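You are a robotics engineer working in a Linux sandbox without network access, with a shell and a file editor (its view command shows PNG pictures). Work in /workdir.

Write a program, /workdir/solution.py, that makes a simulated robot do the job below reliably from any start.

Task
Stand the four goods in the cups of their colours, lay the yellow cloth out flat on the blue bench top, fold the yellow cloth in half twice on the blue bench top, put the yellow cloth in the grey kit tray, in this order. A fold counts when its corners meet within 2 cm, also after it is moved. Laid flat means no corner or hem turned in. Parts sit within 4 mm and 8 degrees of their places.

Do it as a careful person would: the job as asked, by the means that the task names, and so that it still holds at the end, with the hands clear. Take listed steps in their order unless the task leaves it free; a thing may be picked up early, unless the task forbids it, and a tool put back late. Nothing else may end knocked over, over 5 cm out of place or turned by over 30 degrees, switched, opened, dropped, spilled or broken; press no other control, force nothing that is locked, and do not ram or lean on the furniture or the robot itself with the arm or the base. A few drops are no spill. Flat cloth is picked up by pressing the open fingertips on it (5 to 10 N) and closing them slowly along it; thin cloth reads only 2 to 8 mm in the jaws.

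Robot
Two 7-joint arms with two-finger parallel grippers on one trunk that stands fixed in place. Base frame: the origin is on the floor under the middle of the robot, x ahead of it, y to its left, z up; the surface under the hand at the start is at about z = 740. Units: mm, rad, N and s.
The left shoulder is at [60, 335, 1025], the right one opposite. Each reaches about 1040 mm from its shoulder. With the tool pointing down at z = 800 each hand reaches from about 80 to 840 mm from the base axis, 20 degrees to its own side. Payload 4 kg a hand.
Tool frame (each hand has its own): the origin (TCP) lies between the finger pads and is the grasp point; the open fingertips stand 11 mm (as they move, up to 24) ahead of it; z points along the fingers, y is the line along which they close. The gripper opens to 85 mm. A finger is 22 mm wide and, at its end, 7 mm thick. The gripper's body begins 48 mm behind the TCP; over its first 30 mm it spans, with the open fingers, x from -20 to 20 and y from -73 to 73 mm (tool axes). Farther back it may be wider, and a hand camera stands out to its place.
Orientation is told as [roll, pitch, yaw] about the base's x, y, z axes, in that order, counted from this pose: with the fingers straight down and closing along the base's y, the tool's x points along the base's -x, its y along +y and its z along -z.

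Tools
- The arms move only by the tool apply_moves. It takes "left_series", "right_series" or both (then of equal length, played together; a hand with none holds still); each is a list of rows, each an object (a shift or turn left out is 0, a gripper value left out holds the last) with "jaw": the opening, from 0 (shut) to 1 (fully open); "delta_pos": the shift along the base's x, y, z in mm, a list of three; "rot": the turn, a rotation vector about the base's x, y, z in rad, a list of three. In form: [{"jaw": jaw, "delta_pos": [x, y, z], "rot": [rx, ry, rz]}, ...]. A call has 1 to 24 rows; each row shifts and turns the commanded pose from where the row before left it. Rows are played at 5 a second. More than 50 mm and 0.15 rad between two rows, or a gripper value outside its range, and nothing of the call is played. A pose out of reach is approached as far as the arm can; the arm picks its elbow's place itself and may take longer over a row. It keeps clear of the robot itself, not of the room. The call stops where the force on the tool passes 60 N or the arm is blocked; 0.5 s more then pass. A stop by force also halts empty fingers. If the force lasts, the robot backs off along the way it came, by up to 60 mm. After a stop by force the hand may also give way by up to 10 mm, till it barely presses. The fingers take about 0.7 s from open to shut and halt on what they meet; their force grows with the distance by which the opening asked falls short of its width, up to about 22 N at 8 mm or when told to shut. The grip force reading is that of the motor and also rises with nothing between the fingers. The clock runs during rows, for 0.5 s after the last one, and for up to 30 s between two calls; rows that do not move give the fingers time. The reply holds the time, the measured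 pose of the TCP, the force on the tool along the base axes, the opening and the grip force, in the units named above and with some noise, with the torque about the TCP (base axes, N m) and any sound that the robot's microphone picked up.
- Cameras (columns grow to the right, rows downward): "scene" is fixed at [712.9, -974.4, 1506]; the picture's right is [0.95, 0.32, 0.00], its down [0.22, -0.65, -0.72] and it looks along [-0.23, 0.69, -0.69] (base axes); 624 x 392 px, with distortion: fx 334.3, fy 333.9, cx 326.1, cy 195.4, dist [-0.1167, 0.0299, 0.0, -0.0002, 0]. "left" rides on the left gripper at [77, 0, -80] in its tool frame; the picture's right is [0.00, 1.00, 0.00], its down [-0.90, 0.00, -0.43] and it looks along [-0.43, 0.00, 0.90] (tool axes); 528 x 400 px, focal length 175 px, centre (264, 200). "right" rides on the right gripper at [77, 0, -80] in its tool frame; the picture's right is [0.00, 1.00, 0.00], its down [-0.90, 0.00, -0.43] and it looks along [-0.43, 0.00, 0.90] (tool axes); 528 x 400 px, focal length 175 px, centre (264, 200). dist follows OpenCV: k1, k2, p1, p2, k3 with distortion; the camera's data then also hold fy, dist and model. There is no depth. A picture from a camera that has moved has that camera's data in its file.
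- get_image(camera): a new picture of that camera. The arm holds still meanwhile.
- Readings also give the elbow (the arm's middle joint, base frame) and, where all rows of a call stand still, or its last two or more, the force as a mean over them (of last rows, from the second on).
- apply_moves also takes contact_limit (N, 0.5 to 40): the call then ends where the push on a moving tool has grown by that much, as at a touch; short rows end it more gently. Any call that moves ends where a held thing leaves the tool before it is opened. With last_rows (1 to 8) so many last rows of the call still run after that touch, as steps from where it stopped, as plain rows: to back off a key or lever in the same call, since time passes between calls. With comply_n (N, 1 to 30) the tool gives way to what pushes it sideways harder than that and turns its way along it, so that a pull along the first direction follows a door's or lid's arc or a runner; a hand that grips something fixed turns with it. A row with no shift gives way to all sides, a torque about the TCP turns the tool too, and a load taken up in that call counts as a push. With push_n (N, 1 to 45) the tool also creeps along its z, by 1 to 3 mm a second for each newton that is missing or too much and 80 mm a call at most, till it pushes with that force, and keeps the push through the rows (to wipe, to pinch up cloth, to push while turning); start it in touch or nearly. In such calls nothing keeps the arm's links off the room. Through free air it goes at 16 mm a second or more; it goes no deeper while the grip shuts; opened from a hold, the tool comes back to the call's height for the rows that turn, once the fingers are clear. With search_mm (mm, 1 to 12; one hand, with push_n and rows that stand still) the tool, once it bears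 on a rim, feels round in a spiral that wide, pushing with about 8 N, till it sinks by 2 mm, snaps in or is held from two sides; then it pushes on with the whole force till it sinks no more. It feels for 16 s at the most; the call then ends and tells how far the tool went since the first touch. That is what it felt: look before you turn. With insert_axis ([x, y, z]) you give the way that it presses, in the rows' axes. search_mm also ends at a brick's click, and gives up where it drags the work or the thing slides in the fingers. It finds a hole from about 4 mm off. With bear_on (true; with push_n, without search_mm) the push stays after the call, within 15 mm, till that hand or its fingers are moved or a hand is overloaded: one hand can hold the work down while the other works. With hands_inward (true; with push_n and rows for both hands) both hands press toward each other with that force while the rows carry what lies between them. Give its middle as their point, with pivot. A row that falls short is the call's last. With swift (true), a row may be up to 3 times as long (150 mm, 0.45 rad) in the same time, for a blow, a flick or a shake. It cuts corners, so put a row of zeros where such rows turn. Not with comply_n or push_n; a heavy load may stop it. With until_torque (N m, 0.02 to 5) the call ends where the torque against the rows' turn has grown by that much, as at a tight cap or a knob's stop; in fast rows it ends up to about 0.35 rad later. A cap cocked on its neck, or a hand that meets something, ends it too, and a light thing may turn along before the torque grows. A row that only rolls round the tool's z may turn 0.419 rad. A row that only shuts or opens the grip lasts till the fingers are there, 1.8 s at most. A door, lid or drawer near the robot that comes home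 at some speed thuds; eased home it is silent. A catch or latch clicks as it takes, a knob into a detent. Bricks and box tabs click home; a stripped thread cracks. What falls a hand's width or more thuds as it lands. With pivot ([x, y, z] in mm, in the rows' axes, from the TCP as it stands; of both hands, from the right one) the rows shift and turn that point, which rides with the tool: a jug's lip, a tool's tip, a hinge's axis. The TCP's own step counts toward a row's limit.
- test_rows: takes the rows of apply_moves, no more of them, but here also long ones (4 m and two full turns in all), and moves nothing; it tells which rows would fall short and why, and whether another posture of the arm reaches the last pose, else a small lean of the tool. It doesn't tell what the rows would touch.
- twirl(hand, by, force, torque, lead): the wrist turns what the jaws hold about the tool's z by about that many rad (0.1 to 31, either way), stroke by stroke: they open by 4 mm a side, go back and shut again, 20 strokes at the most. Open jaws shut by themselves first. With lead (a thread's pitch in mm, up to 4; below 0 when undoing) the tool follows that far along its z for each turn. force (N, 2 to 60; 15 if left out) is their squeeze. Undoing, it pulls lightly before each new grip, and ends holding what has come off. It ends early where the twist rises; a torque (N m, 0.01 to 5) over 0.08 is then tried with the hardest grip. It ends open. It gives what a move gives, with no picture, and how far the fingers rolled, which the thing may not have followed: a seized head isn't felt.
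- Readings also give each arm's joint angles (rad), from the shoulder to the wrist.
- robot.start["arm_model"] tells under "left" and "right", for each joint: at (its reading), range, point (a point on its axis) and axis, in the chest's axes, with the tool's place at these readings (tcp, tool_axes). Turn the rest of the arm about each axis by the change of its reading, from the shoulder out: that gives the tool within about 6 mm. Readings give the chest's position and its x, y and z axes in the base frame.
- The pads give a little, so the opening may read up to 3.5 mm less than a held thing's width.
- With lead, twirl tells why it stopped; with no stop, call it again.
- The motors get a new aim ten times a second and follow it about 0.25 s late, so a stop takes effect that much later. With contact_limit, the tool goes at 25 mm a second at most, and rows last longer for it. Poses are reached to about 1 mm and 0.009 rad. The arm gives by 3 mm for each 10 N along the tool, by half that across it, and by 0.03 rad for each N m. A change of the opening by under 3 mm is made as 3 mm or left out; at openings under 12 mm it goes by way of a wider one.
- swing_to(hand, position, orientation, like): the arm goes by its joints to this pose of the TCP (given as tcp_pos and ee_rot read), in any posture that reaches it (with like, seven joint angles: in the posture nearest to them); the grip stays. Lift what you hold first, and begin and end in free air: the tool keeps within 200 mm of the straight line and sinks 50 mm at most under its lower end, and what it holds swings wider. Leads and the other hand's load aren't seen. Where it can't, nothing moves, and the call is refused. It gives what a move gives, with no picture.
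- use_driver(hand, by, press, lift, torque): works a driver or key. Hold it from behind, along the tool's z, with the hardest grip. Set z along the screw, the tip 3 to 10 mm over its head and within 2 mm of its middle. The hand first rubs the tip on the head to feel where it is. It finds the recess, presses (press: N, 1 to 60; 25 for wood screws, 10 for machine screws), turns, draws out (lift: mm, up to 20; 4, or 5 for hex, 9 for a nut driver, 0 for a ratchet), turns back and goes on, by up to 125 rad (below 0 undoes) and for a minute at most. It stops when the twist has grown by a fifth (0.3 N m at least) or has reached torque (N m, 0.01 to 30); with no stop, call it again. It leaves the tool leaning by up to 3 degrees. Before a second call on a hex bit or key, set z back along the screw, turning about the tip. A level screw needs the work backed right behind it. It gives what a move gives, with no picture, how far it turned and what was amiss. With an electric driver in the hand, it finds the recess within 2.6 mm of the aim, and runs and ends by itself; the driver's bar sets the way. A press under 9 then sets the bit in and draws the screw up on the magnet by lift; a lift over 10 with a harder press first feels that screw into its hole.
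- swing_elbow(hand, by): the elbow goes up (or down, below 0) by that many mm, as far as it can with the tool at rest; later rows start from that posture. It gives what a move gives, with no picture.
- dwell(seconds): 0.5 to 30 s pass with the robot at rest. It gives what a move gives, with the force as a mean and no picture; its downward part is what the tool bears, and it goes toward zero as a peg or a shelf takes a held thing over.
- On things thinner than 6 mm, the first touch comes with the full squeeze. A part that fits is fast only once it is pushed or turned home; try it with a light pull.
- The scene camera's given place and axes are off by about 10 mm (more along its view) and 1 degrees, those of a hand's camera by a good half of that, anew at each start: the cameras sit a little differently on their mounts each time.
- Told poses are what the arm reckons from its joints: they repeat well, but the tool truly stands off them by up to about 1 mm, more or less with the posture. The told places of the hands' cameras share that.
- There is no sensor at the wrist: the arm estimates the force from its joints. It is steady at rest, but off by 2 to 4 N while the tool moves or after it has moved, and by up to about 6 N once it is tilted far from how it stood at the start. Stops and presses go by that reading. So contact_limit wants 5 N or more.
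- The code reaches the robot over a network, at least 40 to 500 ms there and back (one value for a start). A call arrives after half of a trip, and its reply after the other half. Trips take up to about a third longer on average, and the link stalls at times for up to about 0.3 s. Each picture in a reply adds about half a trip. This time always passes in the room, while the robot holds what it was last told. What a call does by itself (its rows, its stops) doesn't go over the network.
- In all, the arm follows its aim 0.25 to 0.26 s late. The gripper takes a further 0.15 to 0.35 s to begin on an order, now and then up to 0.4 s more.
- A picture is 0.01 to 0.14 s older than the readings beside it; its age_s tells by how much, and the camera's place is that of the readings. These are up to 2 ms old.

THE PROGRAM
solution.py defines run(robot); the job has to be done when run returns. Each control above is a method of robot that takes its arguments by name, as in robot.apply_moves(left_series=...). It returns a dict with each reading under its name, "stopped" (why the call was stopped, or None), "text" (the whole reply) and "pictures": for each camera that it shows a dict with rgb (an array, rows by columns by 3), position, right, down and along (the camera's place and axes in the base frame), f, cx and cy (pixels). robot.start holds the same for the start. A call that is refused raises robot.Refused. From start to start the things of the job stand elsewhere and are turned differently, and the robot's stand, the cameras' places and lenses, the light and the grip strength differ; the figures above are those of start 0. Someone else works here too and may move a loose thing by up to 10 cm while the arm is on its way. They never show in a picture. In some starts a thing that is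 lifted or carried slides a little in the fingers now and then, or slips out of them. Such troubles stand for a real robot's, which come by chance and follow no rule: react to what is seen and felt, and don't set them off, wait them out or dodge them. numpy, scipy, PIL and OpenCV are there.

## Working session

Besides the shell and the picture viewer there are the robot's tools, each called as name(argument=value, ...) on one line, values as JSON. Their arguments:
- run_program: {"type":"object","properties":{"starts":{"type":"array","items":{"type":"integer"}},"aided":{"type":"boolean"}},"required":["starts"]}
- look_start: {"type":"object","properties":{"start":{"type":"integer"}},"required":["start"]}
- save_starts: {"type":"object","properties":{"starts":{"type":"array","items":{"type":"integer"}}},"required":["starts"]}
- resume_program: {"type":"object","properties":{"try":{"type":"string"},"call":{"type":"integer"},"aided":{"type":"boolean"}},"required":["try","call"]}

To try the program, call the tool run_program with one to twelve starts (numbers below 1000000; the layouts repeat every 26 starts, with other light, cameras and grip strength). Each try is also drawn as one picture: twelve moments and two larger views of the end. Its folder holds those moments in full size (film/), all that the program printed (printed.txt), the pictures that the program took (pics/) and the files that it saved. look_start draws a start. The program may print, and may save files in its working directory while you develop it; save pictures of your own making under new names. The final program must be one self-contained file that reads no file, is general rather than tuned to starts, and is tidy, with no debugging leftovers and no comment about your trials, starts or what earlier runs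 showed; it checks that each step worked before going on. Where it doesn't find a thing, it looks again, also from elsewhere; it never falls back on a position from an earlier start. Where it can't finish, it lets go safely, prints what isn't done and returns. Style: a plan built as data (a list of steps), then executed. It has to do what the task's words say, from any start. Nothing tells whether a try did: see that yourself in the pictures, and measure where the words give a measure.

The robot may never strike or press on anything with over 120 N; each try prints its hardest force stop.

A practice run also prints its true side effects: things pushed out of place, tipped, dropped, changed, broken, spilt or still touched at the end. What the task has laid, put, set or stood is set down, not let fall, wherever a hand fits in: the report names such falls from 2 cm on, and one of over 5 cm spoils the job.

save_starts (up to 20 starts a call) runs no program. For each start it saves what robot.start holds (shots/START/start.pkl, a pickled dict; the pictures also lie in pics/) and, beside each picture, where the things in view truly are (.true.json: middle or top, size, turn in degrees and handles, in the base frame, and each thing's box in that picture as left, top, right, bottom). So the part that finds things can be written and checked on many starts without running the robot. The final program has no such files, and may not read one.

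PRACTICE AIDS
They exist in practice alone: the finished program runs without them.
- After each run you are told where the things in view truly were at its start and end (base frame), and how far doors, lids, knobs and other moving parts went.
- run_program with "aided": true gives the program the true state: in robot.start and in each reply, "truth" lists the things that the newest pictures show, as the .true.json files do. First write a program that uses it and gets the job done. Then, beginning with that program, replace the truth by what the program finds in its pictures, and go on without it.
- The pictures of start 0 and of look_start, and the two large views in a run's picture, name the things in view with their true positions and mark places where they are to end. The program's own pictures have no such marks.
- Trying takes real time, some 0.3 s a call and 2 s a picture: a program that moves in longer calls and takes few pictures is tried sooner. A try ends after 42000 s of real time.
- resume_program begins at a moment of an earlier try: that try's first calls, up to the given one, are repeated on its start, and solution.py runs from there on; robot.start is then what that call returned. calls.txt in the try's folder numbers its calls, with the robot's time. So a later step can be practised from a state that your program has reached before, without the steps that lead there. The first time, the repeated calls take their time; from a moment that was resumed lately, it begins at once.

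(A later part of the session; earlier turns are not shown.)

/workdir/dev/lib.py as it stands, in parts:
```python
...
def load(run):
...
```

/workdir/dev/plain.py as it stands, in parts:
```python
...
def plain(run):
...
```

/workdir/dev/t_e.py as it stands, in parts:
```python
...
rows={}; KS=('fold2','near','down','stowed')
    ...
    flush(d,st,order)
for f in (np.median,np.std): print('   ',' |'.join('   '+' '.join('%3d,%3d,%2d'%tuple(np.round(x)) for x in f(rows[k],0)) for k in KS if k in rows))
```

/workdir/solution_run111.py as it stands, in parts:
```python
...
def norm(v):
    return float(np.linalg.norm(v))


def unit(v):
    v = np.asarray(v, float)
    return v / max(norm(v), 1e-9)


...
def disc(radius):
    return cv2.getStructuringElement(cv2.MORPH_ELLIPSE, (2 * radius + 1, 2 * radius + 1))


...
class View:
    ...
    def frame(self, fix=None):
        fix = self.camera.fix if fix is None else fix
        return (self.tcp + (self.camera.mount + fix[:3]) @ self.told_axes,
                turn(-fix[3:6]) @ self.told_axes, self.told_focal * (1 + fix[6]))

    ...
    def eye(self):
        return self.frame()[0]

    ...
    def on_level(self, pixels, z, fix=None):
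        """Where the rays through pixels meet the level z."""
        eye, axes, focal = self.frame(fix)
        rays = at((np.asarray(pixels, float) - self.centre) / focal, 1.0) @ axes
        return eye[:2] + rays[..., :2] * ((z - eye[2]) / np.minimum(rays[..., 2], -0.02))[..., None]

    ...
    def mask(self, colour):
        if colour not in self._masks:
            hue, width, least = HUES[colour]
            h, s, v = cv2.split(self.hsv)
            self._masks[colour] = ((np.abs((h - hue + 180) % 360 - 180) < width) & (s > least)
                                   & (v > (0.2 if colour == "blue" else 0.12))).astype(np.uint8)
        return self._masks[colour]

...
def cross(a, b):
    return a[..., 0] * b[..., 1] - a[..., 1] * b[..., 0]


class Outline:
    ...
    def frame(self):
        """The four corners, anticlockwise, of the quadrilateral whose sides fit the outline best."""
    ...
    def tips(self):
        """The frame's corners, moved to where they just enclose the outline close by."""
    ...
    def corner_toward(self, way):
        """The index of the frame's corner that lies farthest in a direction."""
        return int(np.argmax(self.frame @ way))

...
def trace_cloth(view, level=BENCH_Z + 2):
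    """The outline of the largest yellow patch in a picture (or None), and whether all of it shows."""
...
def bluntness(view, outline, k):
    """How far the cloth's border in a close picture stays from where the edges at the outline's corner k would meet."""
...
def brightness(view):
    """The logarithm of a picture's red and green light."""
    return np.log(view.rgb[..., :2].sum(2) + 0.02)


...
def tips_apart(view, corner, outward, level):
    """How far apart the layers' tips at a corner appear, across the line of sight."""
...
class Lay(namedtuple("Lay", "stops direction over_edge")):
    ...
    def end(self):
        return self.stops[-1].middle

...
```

View /workdir/view/b.png

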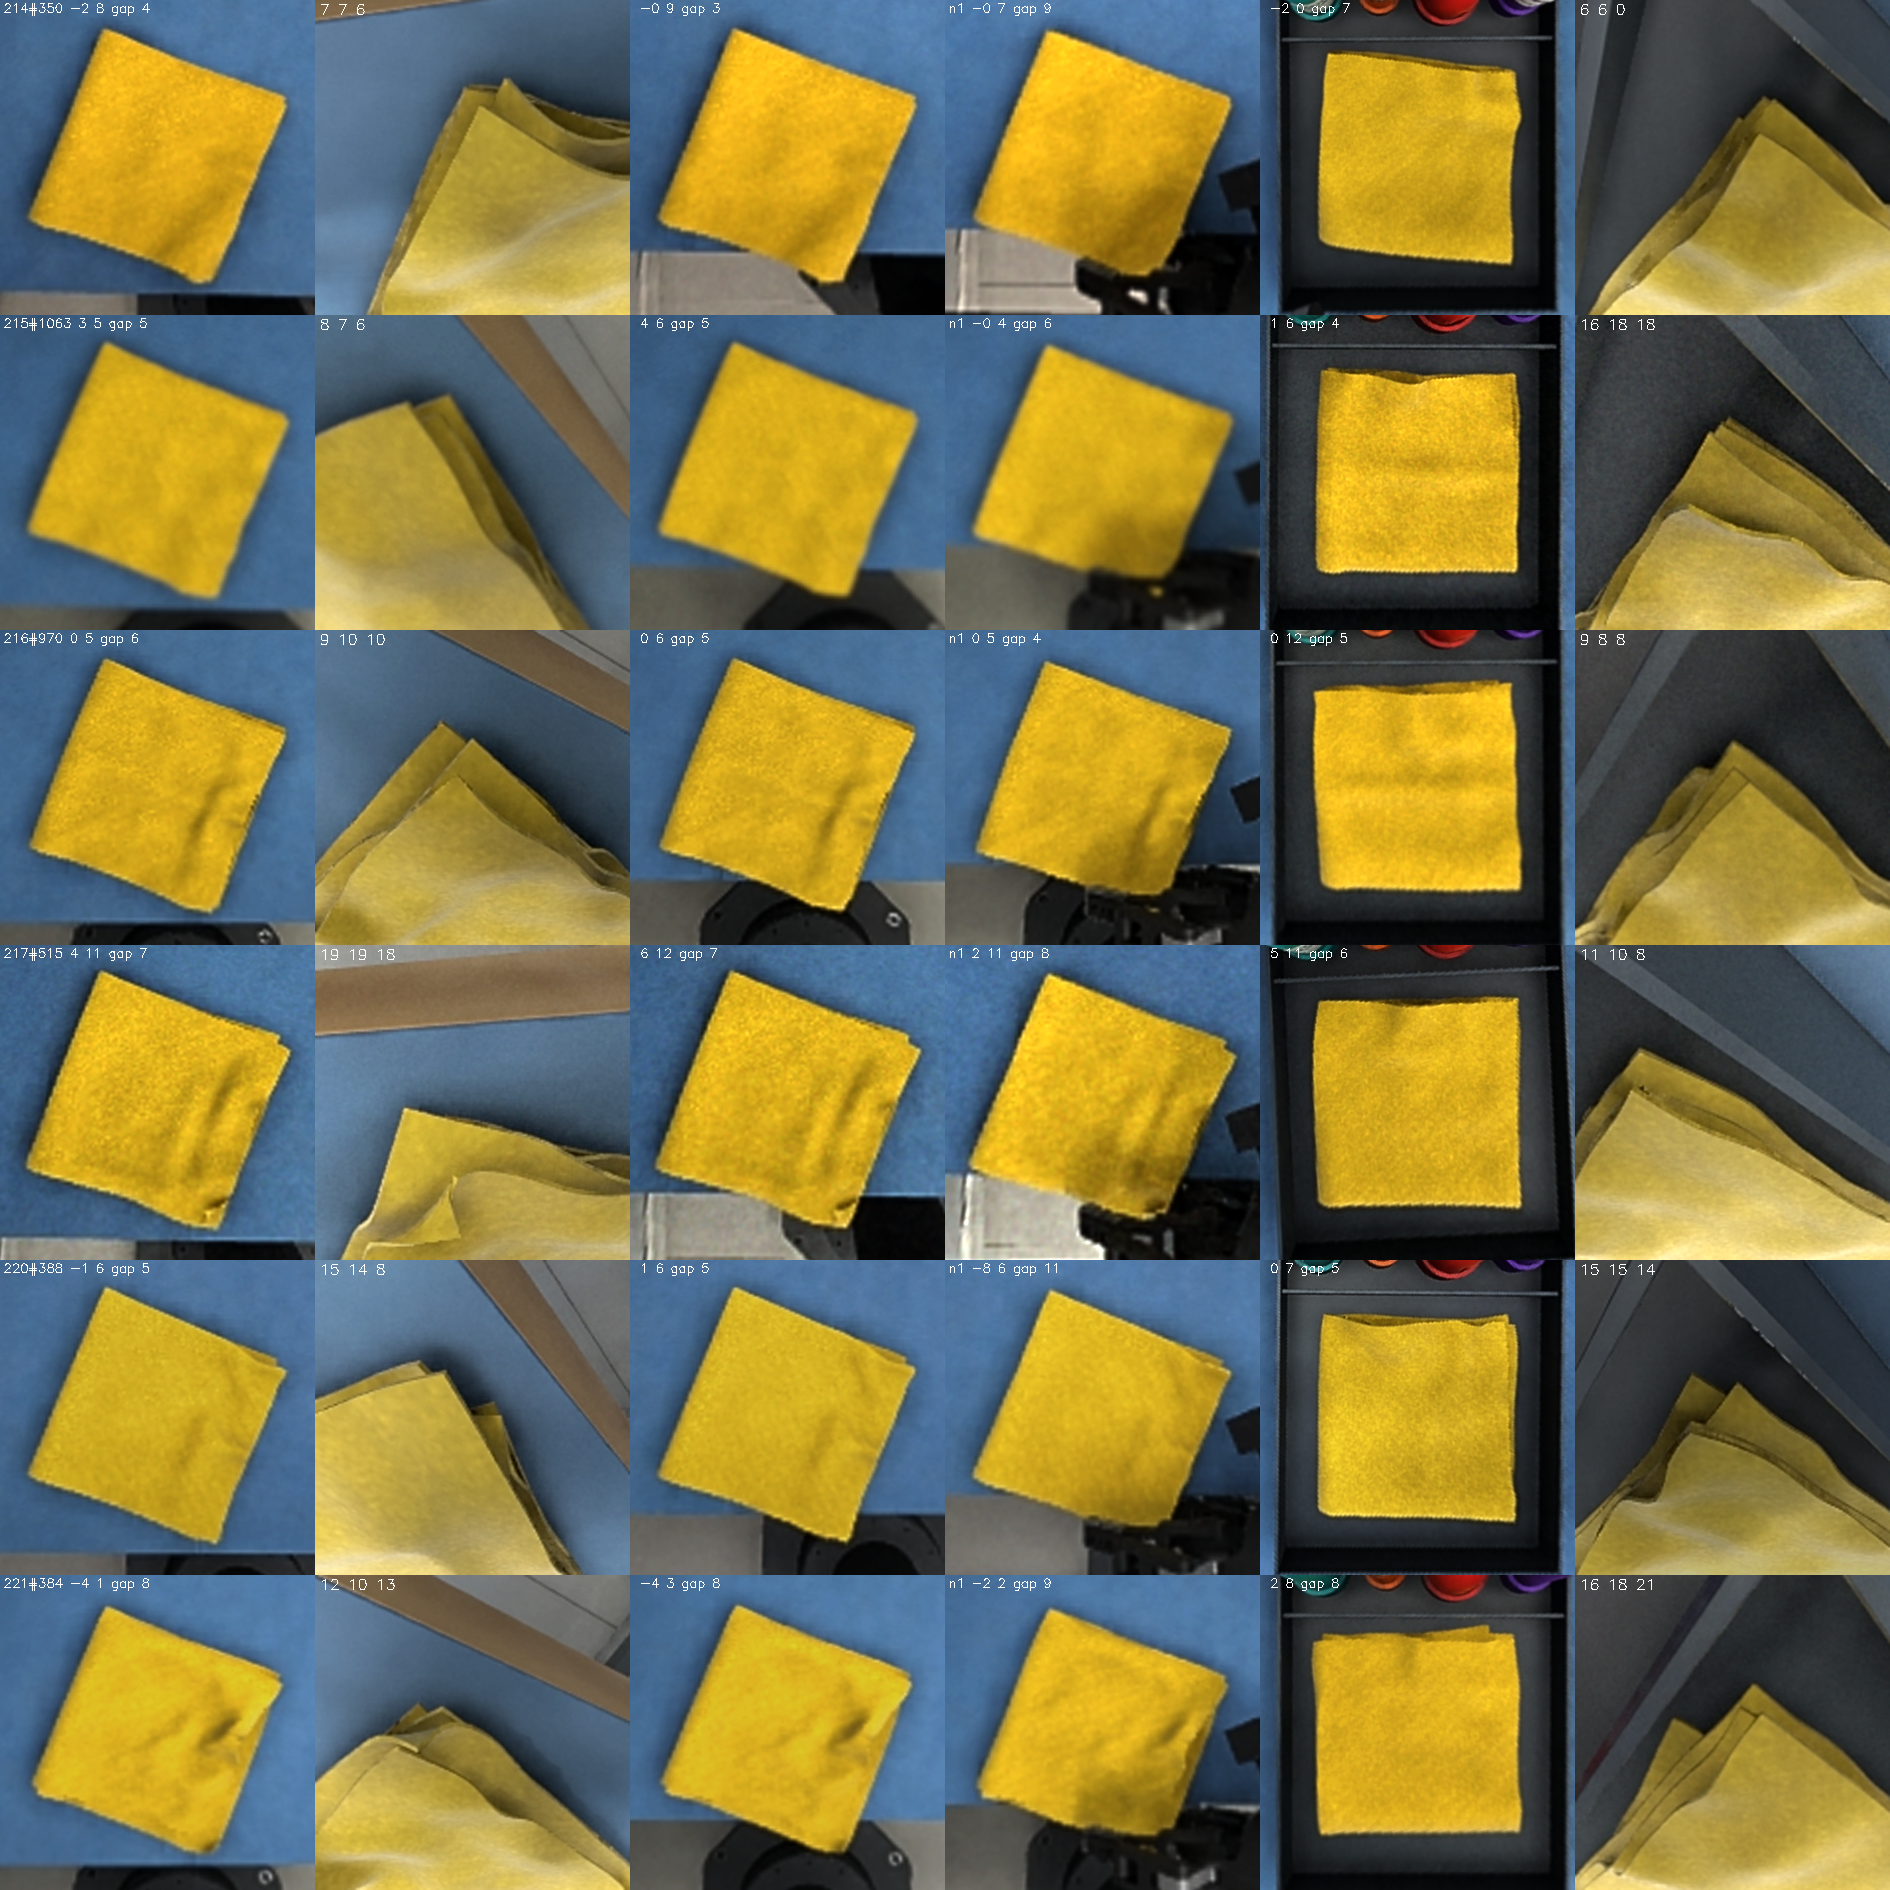

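View /workdir/view/a.png

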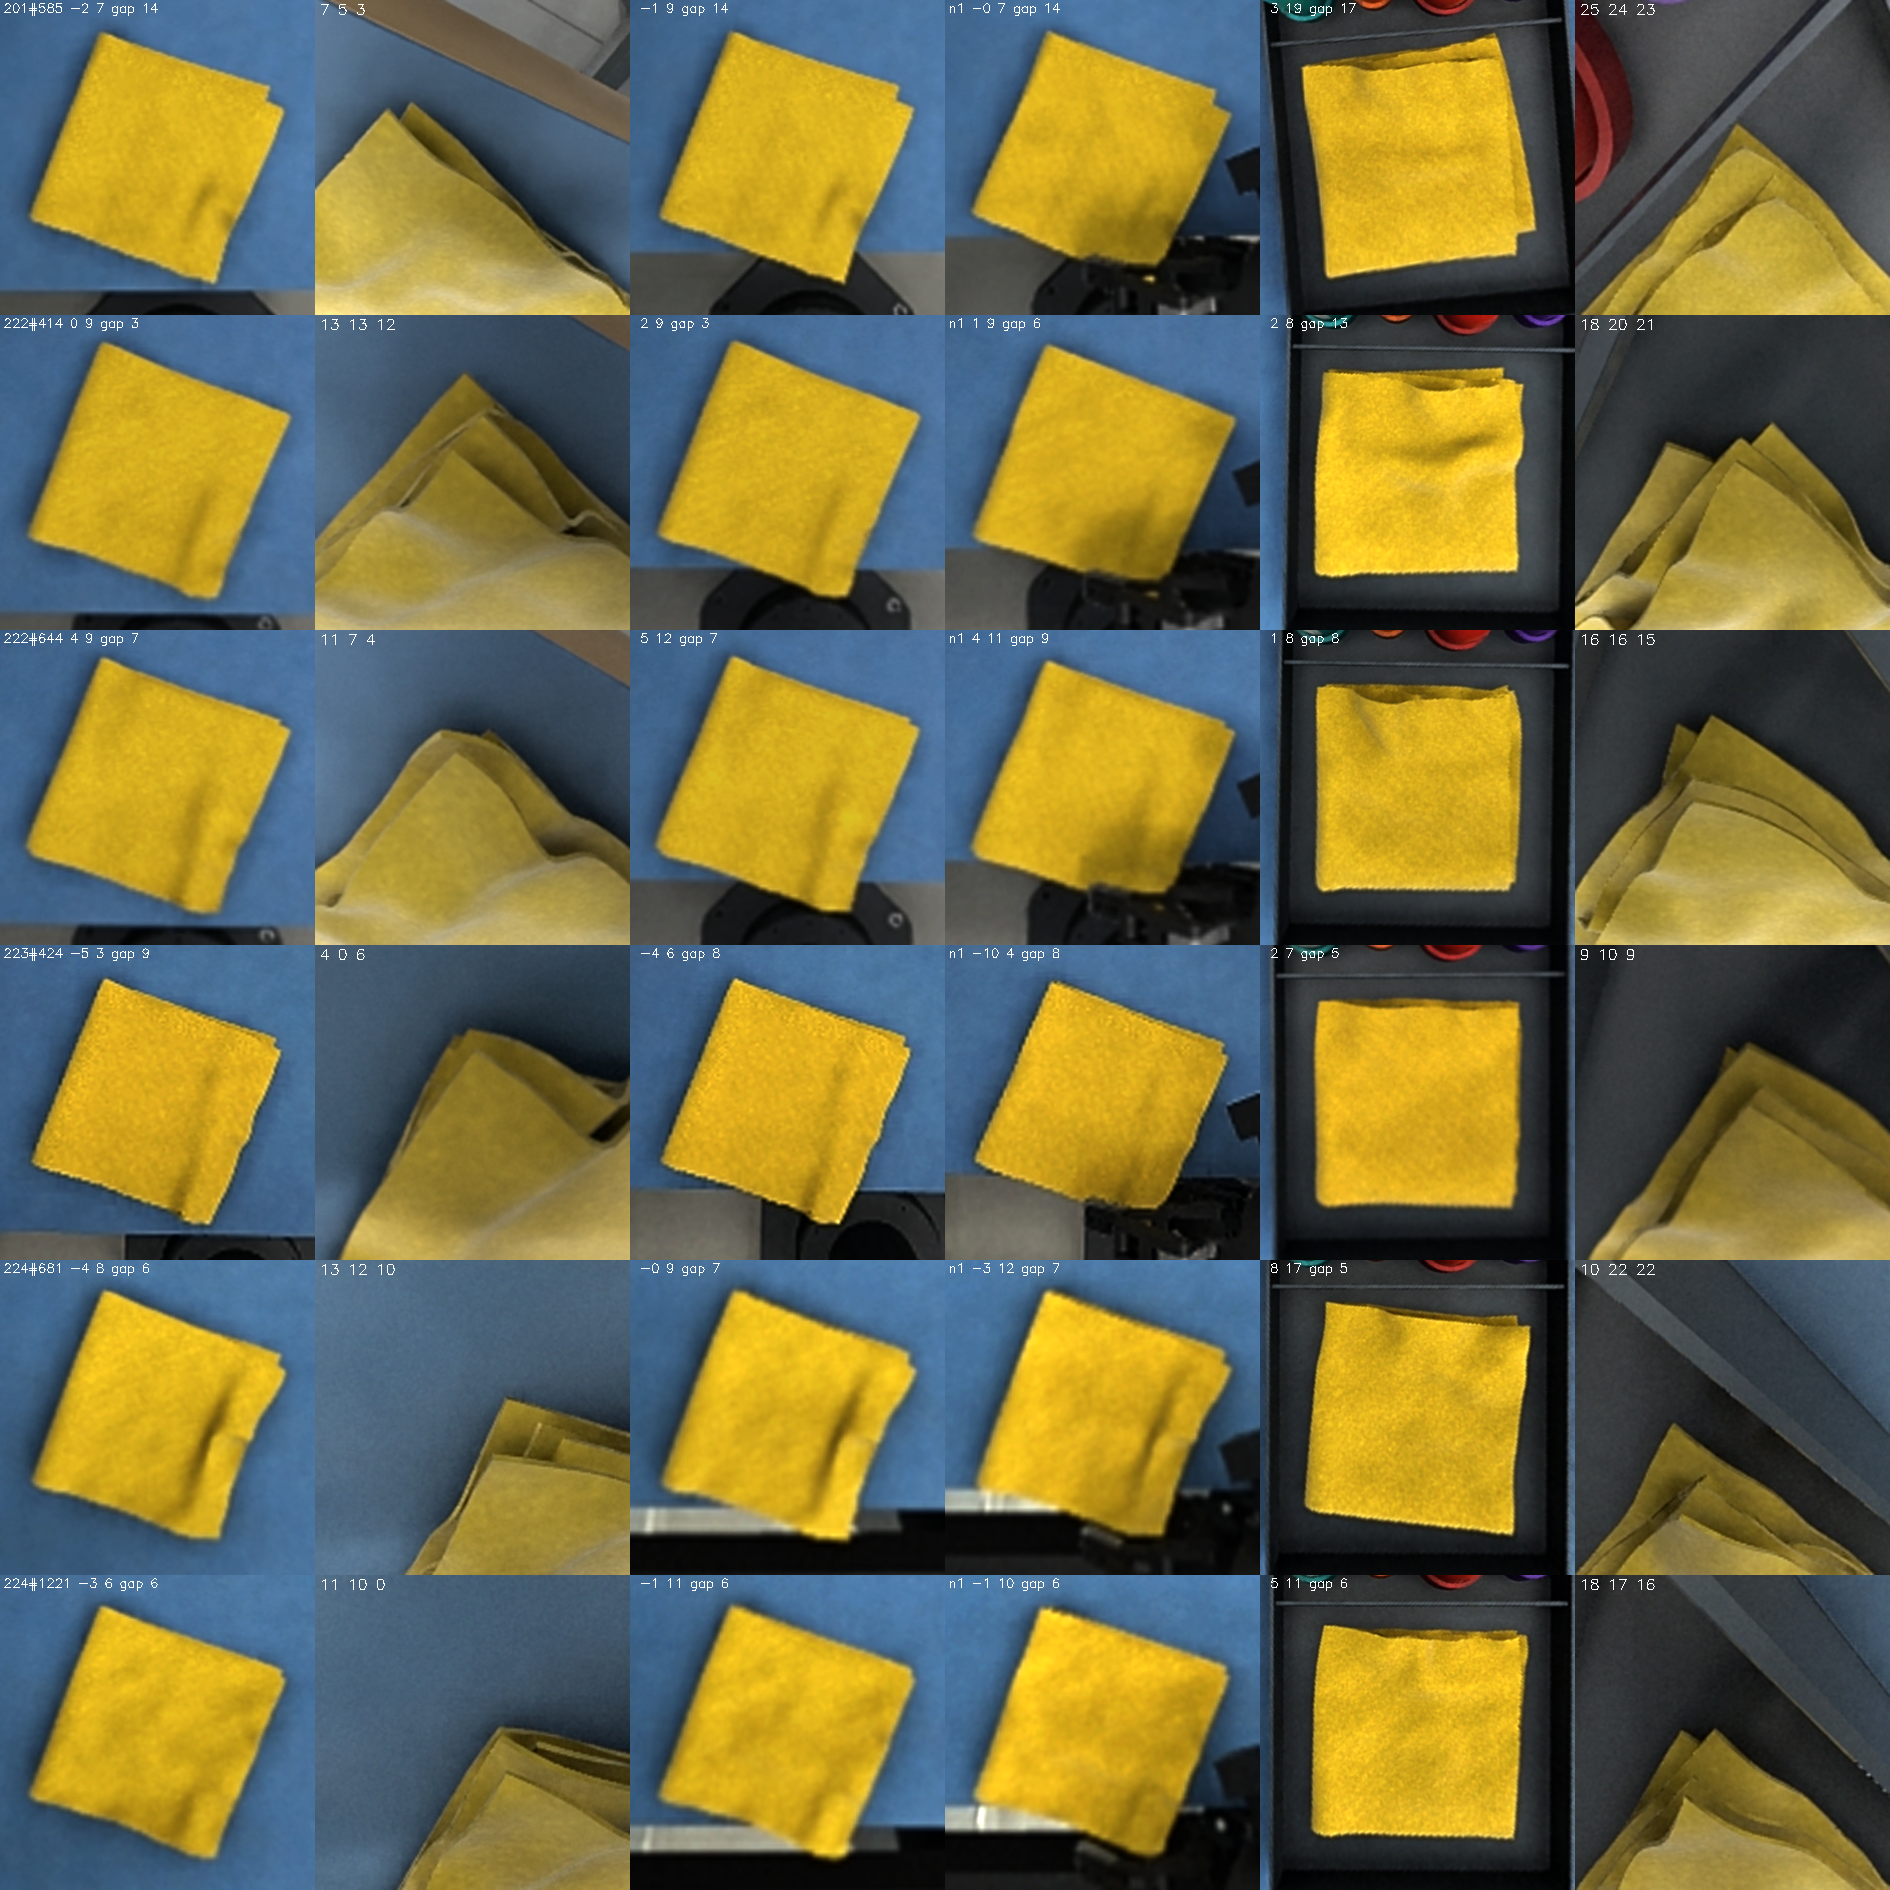

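```bash
cd /workdir; python3 dev/t_e.py 108 | cut -c1-200 | awk -F'|' 'NF==4{print substr($1,1,4) $2 "|" $3 "|" $4}'; grep -E "^## " runs/108_start189/dbg.txt | sed -n '/near bench/,/stowed/p' | cut -c1-150 | head -24; ls runs/108_start189 | head -20; cat exp/dbg.py exp/near.py | cut -c1-220
```

```text
178 13: -1, -4, 4   2,  2, 6   3, -5,11  -5,  6, 7 |18:  2, -8,34   5,  1,40  -1,  0,38  -5,  7,43 |12: -2, -7, 7   0,  4, 8   0,  0, 3   2,  4, 1
182 15:  0, -3, 1   3, -4, 4  -2, 11, 1  -1, -4, 7 |16:  0, -9,43   3, -1,36  -1,  6,50  -1,  4,34 |23: -4, -5,13  -1, -2, 5  -4, 12, 4   9, -6, 2
182  9: -3, -3, 1  -1, -2, 2   5,  1, 3   0,  5, 1 |11: -2, -5,40  -2, -2,41   3,  2,43   1,  5,44 |12: -6, -1, 9  -4,  0, 8   5,  2,11   6, -1, 8
183 21: -8, -5, 1  -4,-10, 2   5, 10, 1   8,  4,10 |22: -2, -6,42  -1, -8,39  -2,  9,54   6,  4,48 |26: -9, -3,10  -7, -4, 6   0, 13, 1  16, -6, 2
184 20: -7,  3, 3  -6, -3, 4   3,  5, 1  10, -6, 9 |25: -7,  2,42  -6,  1,40   2,  4,44  12, -7,29 |34:-12,  3, 7 -11,  4, 5   3,  5, 9  19,-12, 2
185 11: -3, -3, 1   1, -4, 5   3,  2, 7  -1,  5, 8 |16:  0, -5,39   2, -6,37   4,  3,43  -5,  7,45 |16: -1, -3,15  -1, -4, 6   3,  4, 1  -1,  4, 1
186 11: -6,  4, 1  -1, -6, 3   3,  1, 1   3,  2, 5 |11:  0, -2,44  -1, -5,40   1,  3,46   0,  5,45 |17: -6,  0,13  -2, -3, 7   1,  4, 5   7, -1, 1
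186 12: -3, -3, 1   3, -6, 1   1,  6, 1   0,  3, 8 |15: -1, -4,39   2, -5,37   2,  4,49  -4,  6,44 |18: -2, -6,12  -1, -4,11  -4, 12, 9   7, -1, 2
187 11: -5, -2, 1  -1, -5, 3   2,  5, 6   3,  2, 7 |11:  0, -3,42  -3, -5,40   2,  4,46   2,  4,45 |20: -8,  1, 9  -7, -2, 5   3,  4, 3  12, -2, 1
188 10: -5,  1, 3   1, -4, 2   3,  0, 2   1,  3, 9 |11: -2, -2,41   1, -5,38   3,  1,42  -2,  6,43 |16: -5,  1, 8  -4, -3, 8   1,  7, 7   8, -5, 1
189 12: -6, -1, 1  -1,  0, 2   6, -2, 1   2,  2, 2 | 7: -3, -3,38  -1,  0,40   2,  0,38   1,  2,40 |16: -9, -3, 9  -4,  4, 6   6, -2, 4   6,  0, 3
189 19: -4, -7, 1   4, -9, 7   4,  8, 4  -4,  8,10 |28:  2, -9,36   8, -9,35  -1,  9,51  -9,  9,50 |21: -7, -7,11  -1, -7, 6  -2, 13, 3   9,  2, 4
190 18: -1, -2, 1   0, -1, 2   2, -1,10  -2,  4,18 |16: -3, -8,33   3, -3,35   3,  2,38  -3,  8,38 |16: -3, -8,14  -1,  1,11   2,  5, 6   2,  2, 1
192 15: -1, -3, 1   2, -7, 2  -4,  4, 1   3,  6,10 |15:  3, -3,22   4, -2,22  -7,  1,33   0,  3,31 |14: -2, -4,11   0, -5, 7  -3,  6, 5   4,  4, 1
        -3, -2, 1   0, -4, 3   3,  2, 2   0,  3, 8 |    -1, -5,40   1, -4,38   2,  3,44  -1,  5,44 |    -5, -3,10  -2, -3, 6   1,  5, 4   7, -1, 2
         3,  4, 1   3,  3, 2   2,  5, 3   4,  4, 5 |     2,  3, 6   4,  3, 5   3,  3, 6   5,  4, 6 |     3,  3, 2   3,  4, 2   3,  5, 3   5,  4, 2
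## res near bench call 328 left yaw 0.91 eye [-38.   4.  62.] gap 6
## res near bench call 330 left yaw 0.91 eye [-32. -14.  62.] gap 6
## res near bench call 332 left yaw 0.90 eye [-26. -30.  63.] gap 6
## Done: see that the corners meet.
## turned call 340 [[397, 78, 740], [391, 82, 738], [393, 78, 740], [402, 77, 737]] [7, 5, 10, 6, 4, 12] open 0.26 top 757.00 err 12/12
## res under call 349 rel [[-12, -38, -6], [0, -43, -6], [-5, -42, -5], [-10, -42, -4]] jaws 66.30 84.90 tip [402. 120. 750.] F [-4. -2. -1.]
## res fed call 356 rel [[-25, -29, -18], [-24, -32, -16], [-20, -33, -15], [-12, -33, -13]] jaws 66.30 84.90 tip [402. 120. 750.] F [-3. -2. -1.]
## res taken call 358 rel [[-12, -13, 10], [-24, -13, 11], [-18, -16, 12], [-24, -15, 14]] jaws 4.50 84.90 tip [402. 100. 744.] F [-2.  2.  4.]
## res pinched call 362 rel [[-12, -13, 10], [-24, -13, 12], [-18, -16, 13], [-24, -15, 14]] jaws 4.50 5.10 tip [402. 100. 744.] F [-1.  1.  4.]
## res hanging call 364 rel [[0, -4, 21], [1, -5, 27], [4, -2, 28], [4, -5, 30]] jaws 3.90 4.50 tip [523.  54. 940.] F [2. 1. 0.]
## res over call 368 rel [[2, -4, 22], [4, -4, 28], [6, 0, 29], [7, -3, 30]] jaws 3.90 3.90 tip [ 401. -249.  939.] F [ 0.  2. -1.]
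## res down call 370 rel [[19, -13, 16], [13, -10, 16], [16, -13, 18], [18, -16, 18]] jaws 3.90 3.90 tip [ 637. -253.  766.] F [-0.  3.  3.]
## res out call 374 rel [[44, -3, -53], [44, -1, -52], [34, -7, -50], [29, 0, -47]] jaws 18.00 18.00 tip [ 631. -278.  800.] F [ 1.  2. -1.]
## res up call 376 rel [[43, -3, -112], [43, -1, -111], [33, -7, -109], [28, 0, -106]] jaws 18.00 18.00 tip [ 632. -278.  859.] F [-1.  1.  1.]
## stowed call 381 [[665, -285, 750], [675, -279, 748], [675, -281, 747], [660, -278, 753]] [12, 2, 16, 9, 11, 16] open 0.27 top 764.00 err 16/15
## res near bench call 583 left yaw 0.94 eye [-39.   2.  62.] gap 0
## res near bench call 585 left yaw 0.93 eye [-32. -14.  63.] gap 11
## res near bench call 587 left yaw 0.94 eye [-24. -30.  62.] gap 10
## Done: see that the corners meet.
## turned call 596 [[391, 79, 738], [395, 94, 744], [403, 90, 739], [397, 74, 747]] [17, 10, 19, 12, 16, 20] open 0.26 top 761.00 err 20/20
## res under call 605 rel [[2, -28, -13], [-5, -39, -7], [-5, -24, -4], [-3, -41, 12]] jaws 66.00 85.20 tip [401. 118. 751.] F [-2.  2.  1.]
## res fed call 612 rel [[-9, -22, -22], [-22, -18, -15], [-7, -40, -8], [-21, -35, 8]] jaws 66.00 85.20 tip [402. 118. 751.] F [-2.  2.  2.]
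## res taken call 614 rel [[-21, 0, 1], [-13, -2, 1], [-19, -18, 17], [-18, -19, 19]] jaws 5.10 85.20 tip [402.  97. 743.] F [-2.  1.  2.]
## res pinched call 618 rel [[-21, -1, 0], [-13, -2, 1], [-20, -19, 17], [-18, -20, 18]] jaws 5.10 6.30 tip [402.  98. 743.] F [-1.  1.  3.]
calls.txt
dbg.txt
film
film.png
job.pkl
log.pkl
pics
printed.txt
solution.py
# ======== dev helpers for the cloth stage
import os
_LIMIT = 1000
VAR = dict(trip=7.0, bias=8.0, lee=8.0, pics=True, apart=17.5)
def truth(job):
    for e in _LOG[::-1]:
        for t in e[1].get('truth') or []:
            if 'own_corners' in t: return t
def debug_tell(job, label, outline=None):
    t = truth(job)
    if not t: note(label, 'call', len(_LOG) - 1); return
    c = np.array(t['own_corners'])
    d = [norm(c[k] - c[(k + 1) % 4]) for k in range(4)] + [norm(c[0] - c[2]), norm(c[1] - c[3])]
    note(label, 'call', len(_LOG) - 1, c.astype(int).tolist(), np.round(d).astype(int).tolist(), 'open', t['lies_open'], 'top', t['top_z'], 'err %.0f/%.0f' % (max(d), max(norm((a - b)[:2]) for a in c for b in c)))
def debug_look(job, hands, label):
    t = truth(job); a = job.arms
    if t:
        c = np.array(t['own_corners']); c = c[np.argsort(c[:, 2])]
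        note('res', label, 'call', len(_LOG), 'rel', (c - a.tip('right')).round().astype(int).tolist(), 'jaws', a.opening('right'), a.opening('left'), 'tip', a.tip('right').round(), 'F', a.force('right').round())
    if VAR['pics']:
        for h in hands.split(): job.look(h)
def debug_corner(job, k, gap):
    note('corner', len(_LOG) - 1, k, gap)
def debug_hold(hold, lay, kind='fold'):
    note('hold', len(_LOG) - 1, {h: [*np.round(g.xy, 1).tolist(), round(float(g.yaw), 2), g.opening] for h, g in hold.grips.items()}, 'span', hold.span, 'lay', lay.end, lay.direction, round(norm(lay.end - lay.stops[0].mi
def debug_stroke(poses, push=0):
    note('stroke', [[(p.pos + p.rot[:, 2] * fingertip(0.0))[:2].round().astype(int).tolist() for p in path] for path in poses.values()], 'comfort', 0, [round(slant(p[0]), 2) for p in poses.values()])
def soft_goods(job):
    try: stand_goods(job)
    except Trouble as t: note('goods failed', t); free_carrier(job)
PLAN[1] = PLAN[1]._replace(action=soft_goods)
def debug_near(job, hand, corner, floor, gap):
    note('res near', 'bench' if floor == BENCH_Z else 'tray', 'call', len(_LOG) - 1, hand, 'yaw %.2f' % yaw_of(job.arms.rot(hand)), 'eye', (job.views[-1].eye - at(corner, floor)).round(), 'gap %.0f' % gap)
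```

```bash
cd /workdir; cat > dev/t_r2.py <<'E'
import sys,glob,pickle,re,numpy as np
A=np.array([[np.cos(-.38),np.sin(-.38)],[-np.sin(-.38),np.cos(-.38)]]); rows=[]
f=lambda x:'%3.0f,%3.0f'%tuple(x[:2])
print('    near-start(taken)  farmove  end-far | planned | near-end(down)  down-off | out-off | folded-off  z')
for d in sorted(glob.glob('/workdir/runs/108_*')):
    L=pickle.load(open(d+'/log.pkl','rb'))
    def tr(i):
        for e in L[i::-1]:
            for t in e[1].get('truth') or []:
                if 'own_corners' in t: return np.array(t['own_corners'])
    st={}
    for line in open(d+'/dbg.txt'):
        m=re.match(r'## (?:res )?(folded|under|fed|taken|pinched|down|out|up) call (\d+)',line)
        if not m: continue
        c=tr(min(int(m[2]),len(L)-1)); D=np.linalg.norm(c[:,None]-c,axis=2).max(); t=re.search(r'tip \[(.*?)\]',line); tip=np.array(t[1].split(),float) if t else None
        if m[1]=='under': st={}; near=c[:,0]<np.median(c[:,0]) if D>150 else None
        st[m[1]]=(c,tip)
        if m[1]=='folded' and D<150 and 'down' in st and near is not None:
            P=lambda k,w:(st[k][0][near].mean(0) if w=='n' else st[k][0][~near].mean(0) if w=='f' else st[k][1])[:2]@A.T
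            g=P('pinched','n')-P('pinched','t'); e=P('down','t')-P('pinched','f')
            r=[g,P('down','f')-P('pinched','f'),e,e+g*[-1,1],P('down','n')-P('down','t'),P('down','n')-P('down','f'),P('up','n')-P('up','f'),P('folded','n')-P('folded','f')]
            rows.append(r); print(d[-3:],' | '.join(map(f,r)),'zdown %.0f z %.0f'%(st['down'][0][near,2].mean()-740,c[near,2].mean()-740),'L %.0f'%np.linalg.norm(P('pinched','n')-P('pinched','f')),'x %.0f'%st['pinched'][1][0])
for g in (np.mean,np.std): print('   ',' | '.join(map(f,g(rows,0))))
E
python3 dev/t_r2.py; sed -i 's/^for f in (np.median/pickle.dump(rows,open("\/tmp\/rows.pkl","wb"))\nfor f in (np.median/' dev/t_e.py; python3 dev/t_e.py 108 >/dev/null; cat > /tmp/mc.py <<'E'
import pickle,numpy as np
R=pickle.load(open('/tmp/rows.pkl','rb')); rng=np.random.default_rng(0); sg=np.array([-.5,-.5,.5,.5])[:,None]
for k,gain in (('fold2',1),('near',1),('stowed',1.1)):
    X=np.array(R[k]); print(k,len(X),'cols trip 1 3 5 7')
    for b in (9,11,13,15,17,19):
        o=[]
        for t in (1,3,5,7):
            Y=X[None]+sg*gain*np.array([9-b,t-7,0])+rng.normal(0,1.5,(300,len(X),4,3))+sg*rng.normal(0,1,(300,len(X),1,3))*[2,2,0]
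            e=np.linalg.norm(Y[...,None,:]-Y[...,None,:,:],axis=-1).max((-1,-2)); o.append('%.1f/%.2f'%(e.mean(),(e<20).mean()))
        print(' bias',b,*o)
E
python3 /tmp/mc.py
```

```text
    near-start(taken)  farmove  end-far | planned | near-end(down)  down-off | out-off | folded-off  z
178 -12,-17 |   1, -1 |  -4, 22 |   7,  5 |  14,-14 |   8,  9 |   1,  2 |   1,  2 zdown 20 z 8 L 307 x 351
182  -5,-17 |  -2, -1 |  -5, 24 |   0,  7 |   7,-16 |   4,  9 |   7,  3 |   7,  3 zdown 26 z 4 L 303 x 253
182  -7,-23 |   3,  1 |  -4, 22 |   3, -1 |  11,-22 |   4, -1 |   6, -5 |   6, -5 zdown 28 z 2 L 306 x 253
183  -8,-20 |   3,  1 |  -2, 14 |   6, -6 |  12,-18 |   7, -5 |   8,-10 |   8,-10 zdown 26 z 16 L 297 x 400
184   0,-18 |   1,  1 |  -4, 16 |  -4, -2 |   3,-18 |  -3, -3 |  -1,-12 |  -1,-12 zdown 26 z 7 L 293 x 299
184  10,-11 |   2, -1 |  -6, 14 | -15,  3 |  -8,-13 | -15,  1 | -11, -6 | -11, -6 zdown 24 z 13 L 290 x 299
185 -12,-18 |   1,  0 |  -5, 21 |   8,  3 |  15,-16 |   9,  5 |   8, -2 |   8, -2 zdown 22 z 8 L 310 x 353
185 -11,-16 |   2,  0 |   1, 23 |  12,  6 |  14,-17 |  13,  6 |   7, -1 |   7, -1 zdown 18 z 6 L 306 x 351
186  -7,-19 |   2,  1 |  -2, 24 |   4,  5 |  12,-17 |   7,  6 |   2, -6 |   2, -6 zdown 24 z 2 L 306 x 351
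186  -8,-18 |   0, -1 |  -6, 22 |   3,  5 |  14,-17 |   8,  7 |   9, -0 |   9, -0 zdown 24 z 6 L 310 x 351
187  -7,-22 |   2,  0 |  -3, 23 |   4,  1 |  11,-20 |   6,  3 |   8, -6 |   8, -6 zdown 28 z 6 L 308 x 400
187  -6,-20 |   1, -0 |  -2, 21 |   4,  1 |   9,-19 |   7,  2 |   7, -4 |   7, -4 zdown 26 z 5 L 304 x 400
188  -6,-20 |   1, -0 |  -5, 22 |   2,  1 |   9,-19 |   3,  3 |   4, -3 |   4, -3 zdown 26 z 6 L 298 x 251
188  -1,-19 |   1, -0 |  -7, 24 |  -6,  4 |   3,-19 |  -4,  5 |  -1, -2 |  -1, -2 zdown 27 z 11 L 300 x 251
189  -6,-20 |   2, -0 |  -2, 19 |   4, -1 |   8,-19 |   4, -0 |   1, -6 |   1, -6 zdown 28 z 2 L 305 x 401
189 -11,-16 |   1,  1 |  -4, 20 |   8,  4 |  12,-12 |   7,  7 |  13,  2 |  13,  2 zdown 23 z 10 L 308 x 402
190  -7,-20 |   2, -0 |  -4, 24 |   3,  4 |   9,-19 |   3,  4 |   5,  1 |   5,  1 zdown 26 z 14 L 309 x 350
191   3,-13 |   1, -0 |  -4, 22 |  -7,  9 |  -1,-12 |  -6, 10 |  -0,  6 |  -0,  6 zdown 23 z 12 L 296 x 251
192 -12,-17 |  -1,  1 |  -6, 22 |   6,  6 |  16,-15 |  11,  6 |  10,  2 |  10,  2 zdown 22 z 5 L 309 x 202
     -6,-18 |   1,  0 |  -4, 21 |   2,  3 |   9,-17 |   4,  4 |   4, -2 |   4, -2
      5,  3 |   1,  1 |   2,  3 |   6,  4 |   6,  3 |   7,  4 |   5,  4 |   5,  4
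fold2 19 cols trip 1 3 5 7
 bias 9 16.2/0.78 16.1/0.78 16.3/0.77 16.8/0.74
 bias 11 16.0/0.78 15.9/0.78 16.2/0.76 16.7/0.74
 bias 13 16.1/0.78 16.1/0.77 16.4/0.76 17.0/0.72
 bias 15 16.5/0.77 16.5/0.76 16.9/0.74 17.5/0.69
 bias 17 17.2/0.74 17.3/0.72 17.6/0.70 18.3/0.64
 bias 19 18.2/0.69 18.2/0.67 18.7/0.64 19.3/0.58
near 19 cols trip 1 3 5 7
 bias 9 15.9/0.81 15.8/0.81 15.9/0.79 16.4/0.76
 bias 11 15.5/0.83 15.3/0.82 15.5/0.81 16.1/0.77
 bias 13 15.3/0.83 15.3/0.82 15.5/0.80 16.1/0.77
 bias 15 15.6/0.83 15.5/0.82 15.9/0.80 16.5/0.75
 bias 17 16.2/0.80 16.2/0.80 16.5/0.77 17.2/0.72
 bias 19 17.1/0.76 17.1/0.76 17.5/0.72 18.1/0.67
stowed 14 cols trip 1 3 5 7
 bias 9 19.9/0.61 19.7/0.62 19.7/0.61 20.0/0.59
 bias 11 19.1/0.66 18.7/0.68 18.8/0.67 19.1/0.63
 bias 13 18.4/0.71 18.1/0.71 18.1/0.69 18.5/0.65
 bias 15 18.0/0.73 17.7/0.72 17.7/0.69 18.1/0.65
 bias 17 17.9/0.72 17.6/0.71 17.7/0.67 18.1/0.62
 bias 19 18.2/0.69 17.8/0.67 17.9/0.62 18.3/0.58
```

```bash
cd /workdir; cat > dev/cycles.py <<'E'
# all fold cycles of unaided runs -> dev/cycles.pkl
import sys; sys.path.insert(0,'/workdir/dev'); from plain import *
from multiprocessing import Pool
pack=lambda v:(v.hand,vars(v.camera),v.p,v.tcp)
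def width(view,corner,outward,level):
    shade = cv2.GaussianBlur(brightness(view), (0, 0), 0.9)
    slopes = [(1250 * cv2.Sobel(shade, cv2.CV_32F, *order)).astype(np.int16) for order in ((1, 0), (0, 1))]
    smooth = cv2.erode(view.mask("yellow") & (cv2.Canny(*slopes, 240, 400, L2gradient=True) == 0), disc(4))
    places = view.on_level(np.indices(view.size).T, level); smooth[np.linalg.norm(places - corner, axis=2) > 60] = 0
    inner = (smooth > 0) & (np.abs(cross(outward, places - corner)) < 12) & ((corner - places) @ outward > 35)
    if not inner.any(): return 0
    labels = cv2.connectedComponents(smooth)[1]; patch = places[labels == np.bincount(labels[inner]).argmax()]; end = patch[np.argmax(patch @ outward)]
    return np.ptp(cross(outward, patch[(end - patch) @ outward < 7]))
def one(d):
    run=os.path.basename(d); V=[v for v in plain(run) if v.i>100]; out=[]
    O=[trace_cloth(v)[0] if v.eye[2]>1020 else None for v in V]; K=[k for k in range(len(V)) if O[k]]
    def close(k): return k<len(V)-2 and all(v.told_axes[2,2]>-0.75 and v.eye[2]<900 and v.hand==V[k].hand for v in V[k:k+3]) and V[k+2].i-V[k].i<=5 and V[k].mask("yellow").sum()>3000
    F=[(a,b) for a,b in zip(K,K[1:]) if O[a].spread>0.9 and 0.44<O[b].spread<0.56 and O[b].raggedness<22]
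    for (a,b),end in zip(F,[f[0] for f in F[1:]]+[len(V)]):
        o=O[a]; r=dict(name='%s#%d'%(run[-3:],V[b].i),flat=pack(V[a]),halves=[pack(V[k]) for k in K if b<=k<b+8 and 0.4<O[k].spread<0.6],corners=[])
        q=[k for k in K if b<k<b+9 and O[k].spread<0.33]; r['quarter']=pack(V[q[0]]) if q else None
        for way in ((1,1),(1,-1),(-1,1),(-1,-1)):
            g=None
            for k in range(b-1,max(b-40,0),-1):
                if O[k] or V[k].hand!='left' or not 900<V[k].eye[2]<1020: continue
                oo=O[max(j for j in K if j<k)]; c=V[k].on_level(np.array([264,200-175*np.tan(0.345)]),742); j=oo.corner_toward(np.array(way,float))
                if norm(c-oo.frame[j])<110: g=(bluntness(V[k],oo,j),pack(V[k]),oo.frame[j],unit(oo.frame[j]-oo.middle)); break
            r['corners'].append(g)
        for k in range(b,end):
            if close(k):
                t='tray' if V[k-1].hand=='right' else 'bench'; z=749 if t=='tray' else 745; oo=trace_cloth(V[k-1],749 if t=='tray' else 742)[0]
                c=oo.tips[np.linalg.norm(oo.tips-V[k+1].eye[:2],axis=1).argmin()]; u=unit(c-oo.middle)
                r[t]=(np.median([tips_apart(v,c,u,z) for v in V[k:k+3]]),np.median([width(v,c,u,z) for v in V[k:k+3]]),[pack(v) for v in V[k:k+3]],c,u,z,pack(V[k-1]))
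        out.append(r)
    return out
if __name__=='__main__':
    S=sum(Pool(2).map(one,[d for n in sys.argv[1:] for d in sorted(glob.glob('/workdir/runs/%s_*'%n))],1),[])
    pickle.dump(S,open('/workdir/dev/cycles.pkl','wb')); L=[]
    for s in sorted(S,key=lambda s:s['corners'][0][0] if s['corners'][0] else 99):
        L.append('%-8s %s b %s t %s'%(s['name'],' '.join('%2.0f'%c[0] if c else ' ?' for c in s['corners']),*('%2.0f/%2.0f'%s[t][:2] if t in s else '  -  ' for t in ('bench','tray'))))
    print('FL(4) FR(1) NL(3) NR(2); gap/width'); n=(len(L)+1)//2
    for a,b in itertools.zip_longest(L[:n],L[n:],fillvalue=''): print(a,'||',b)
E
python3 dev/cycles.py 109 110 111
```

```text
FL(4) FR(1) NL(3) NR(2); gap/width
218#1415 -1  5  4  3 b  9/24 t 27/30 || 206#1896  2  0  0  3 b 14/ 7 t 22/10
224#254  -1  2  ?  1 b 16/13 t   -   || 207#210   2  3  2  4 b 11/13 t 15/11
206#1348 -1  4  4  2 b 17/10 t   -   || 211#401   2  6  3  0 b  5/12 t 14/16
221#604  -1  2  5  2 b 12/11 t   -   || 202#1066  2  6  4 -0 b  5/12 t 34/32
204#424  -0  2  2  1 b  8/12 t 12/11 || 206#515   2  4  2  3 b  1/12 t   -  
209#268  -0  3  2  2 b  6/13 t   -   || 200#243   2  2  ?  2 b  5/14 t 13/15
221#1124  0  1  5  2 b   -   t   -   || 221#274   2  2  4  2 b 12/19 t 18/13
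212#517   0  4  1  2 b 12/ 9 t   -   || 208#236   2  1  5  2 b 19/31 t   -  
218#687   0  1  5  5 b 18/21 t   -   || 218#1721  2  5  3 -0 b 16/ 8 t   -  
224#891   0  1  ?  3 b 13/10 t   -   || 198#226   2  2  2  3 b  0/ 9 t 15/16
197#243   0  2  0  3 b 18/16 t   -   || 219#770   2  1  6  3 b 24/33 t   -  
223#311   0  3  4  2 b  4/12 t  9/13 || 219#1651  2  3 -1  2 b 18/10 t   -  
194#304   1  2  3  2 b  6/13 t 15/17 || 210#977   3  4  3  0 b  2/14 t 22/38
218#1263  1  3  1  5 b 15/22 t   -   || 206#1688  3  0  0  3 b  6/13 t   -  
218#1118  1  4  4  2 b  2/ 9 t   -   || 224#560   3  0  ?  2 b 12/16 t 22/20
212#1312  1  2  2  4 b 10/13 t 15/14 || 209#597   3  2  1  4 b  7/10 t  8/12
212#805   1  4  3  1 b  4/16 t 23/31 || 210#364   3  3  2  1 b  8/12 t 18/21
208#393   1  2  6  3 b 13/12 t 14/12 || 210#607   3 -1  7  3 b  0/54 t   -  
195#838   1 -0  2  6 b  3/11 t 14/12 || 217#398   3  1  3  5 b 19/12 t 10/12
201#479   1  2  3  3 b  5/11 t 24/22 || 201#802   3  3  1  4 b 13/12 t 14/13
213#380   1  2  0  1 b  5/ 8 t 15/19 || 214#234   3  1  1  3 b  7/10 t  6/13
222#538   1  3  4  3 b  7/13 t 16/22 || 221#1330  3  1  2  4 b 21/23 t   -  
219#453   1  2  4  2 b  1/12 t   -   || 210#802   3  0  3  3 b 24/34 t   -  
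205#228   1  4  1  2 b  7/10 t  7/20 || 203#374   4  4  0  1 b  8/17 t 17/22
199#283   1  1  3  1 b 13/12 t 19/14 || 197#489   4  2  3  4 b 28/39 t 13/13
202#1289  1 -2  1  4 b   -   t   -   || 218#890   4  1  1  5 b 25/39 t   -  
193#672   1  4  4  1 b 17/11 t 14/14 || 206#751   4  3  2  2 b 21/17 t   -  
222#299   1  2  1  4 b 13/11 t 20/14 || 212#351   4  2 -0  3 b 18/27 t   -  
224#1104  1 -0  4  5 b 10/10 t 17/11 || 202#336   4  3  1  5 b 12/21 t 18/13
193#372   1  0  4  3 b 15/14 t   -   || 202#1650  5  1  6  1 b 29/10 t 20/ 5
220#266   1  2  5  3 b 14/13 t 15/19 || 218#456   6  1  5  2 b 26/32 t   -  
215#956   2  1  4  2 b  7/13 t 18/23 || 195#431   6  1  4  3 b 20/24 t   -  
206#992   2 -0  2  2 b 12/11 t   -   || 196#276   6  1  1  2 b 15/15 t 10/15
199#503   2  1  2  0 b 12/12 t 16/14 || 216#865  11  2  2  2 b 10/11 t  8/13
209#462   2  2  2 -0 b  7/13 t   -   || 
```

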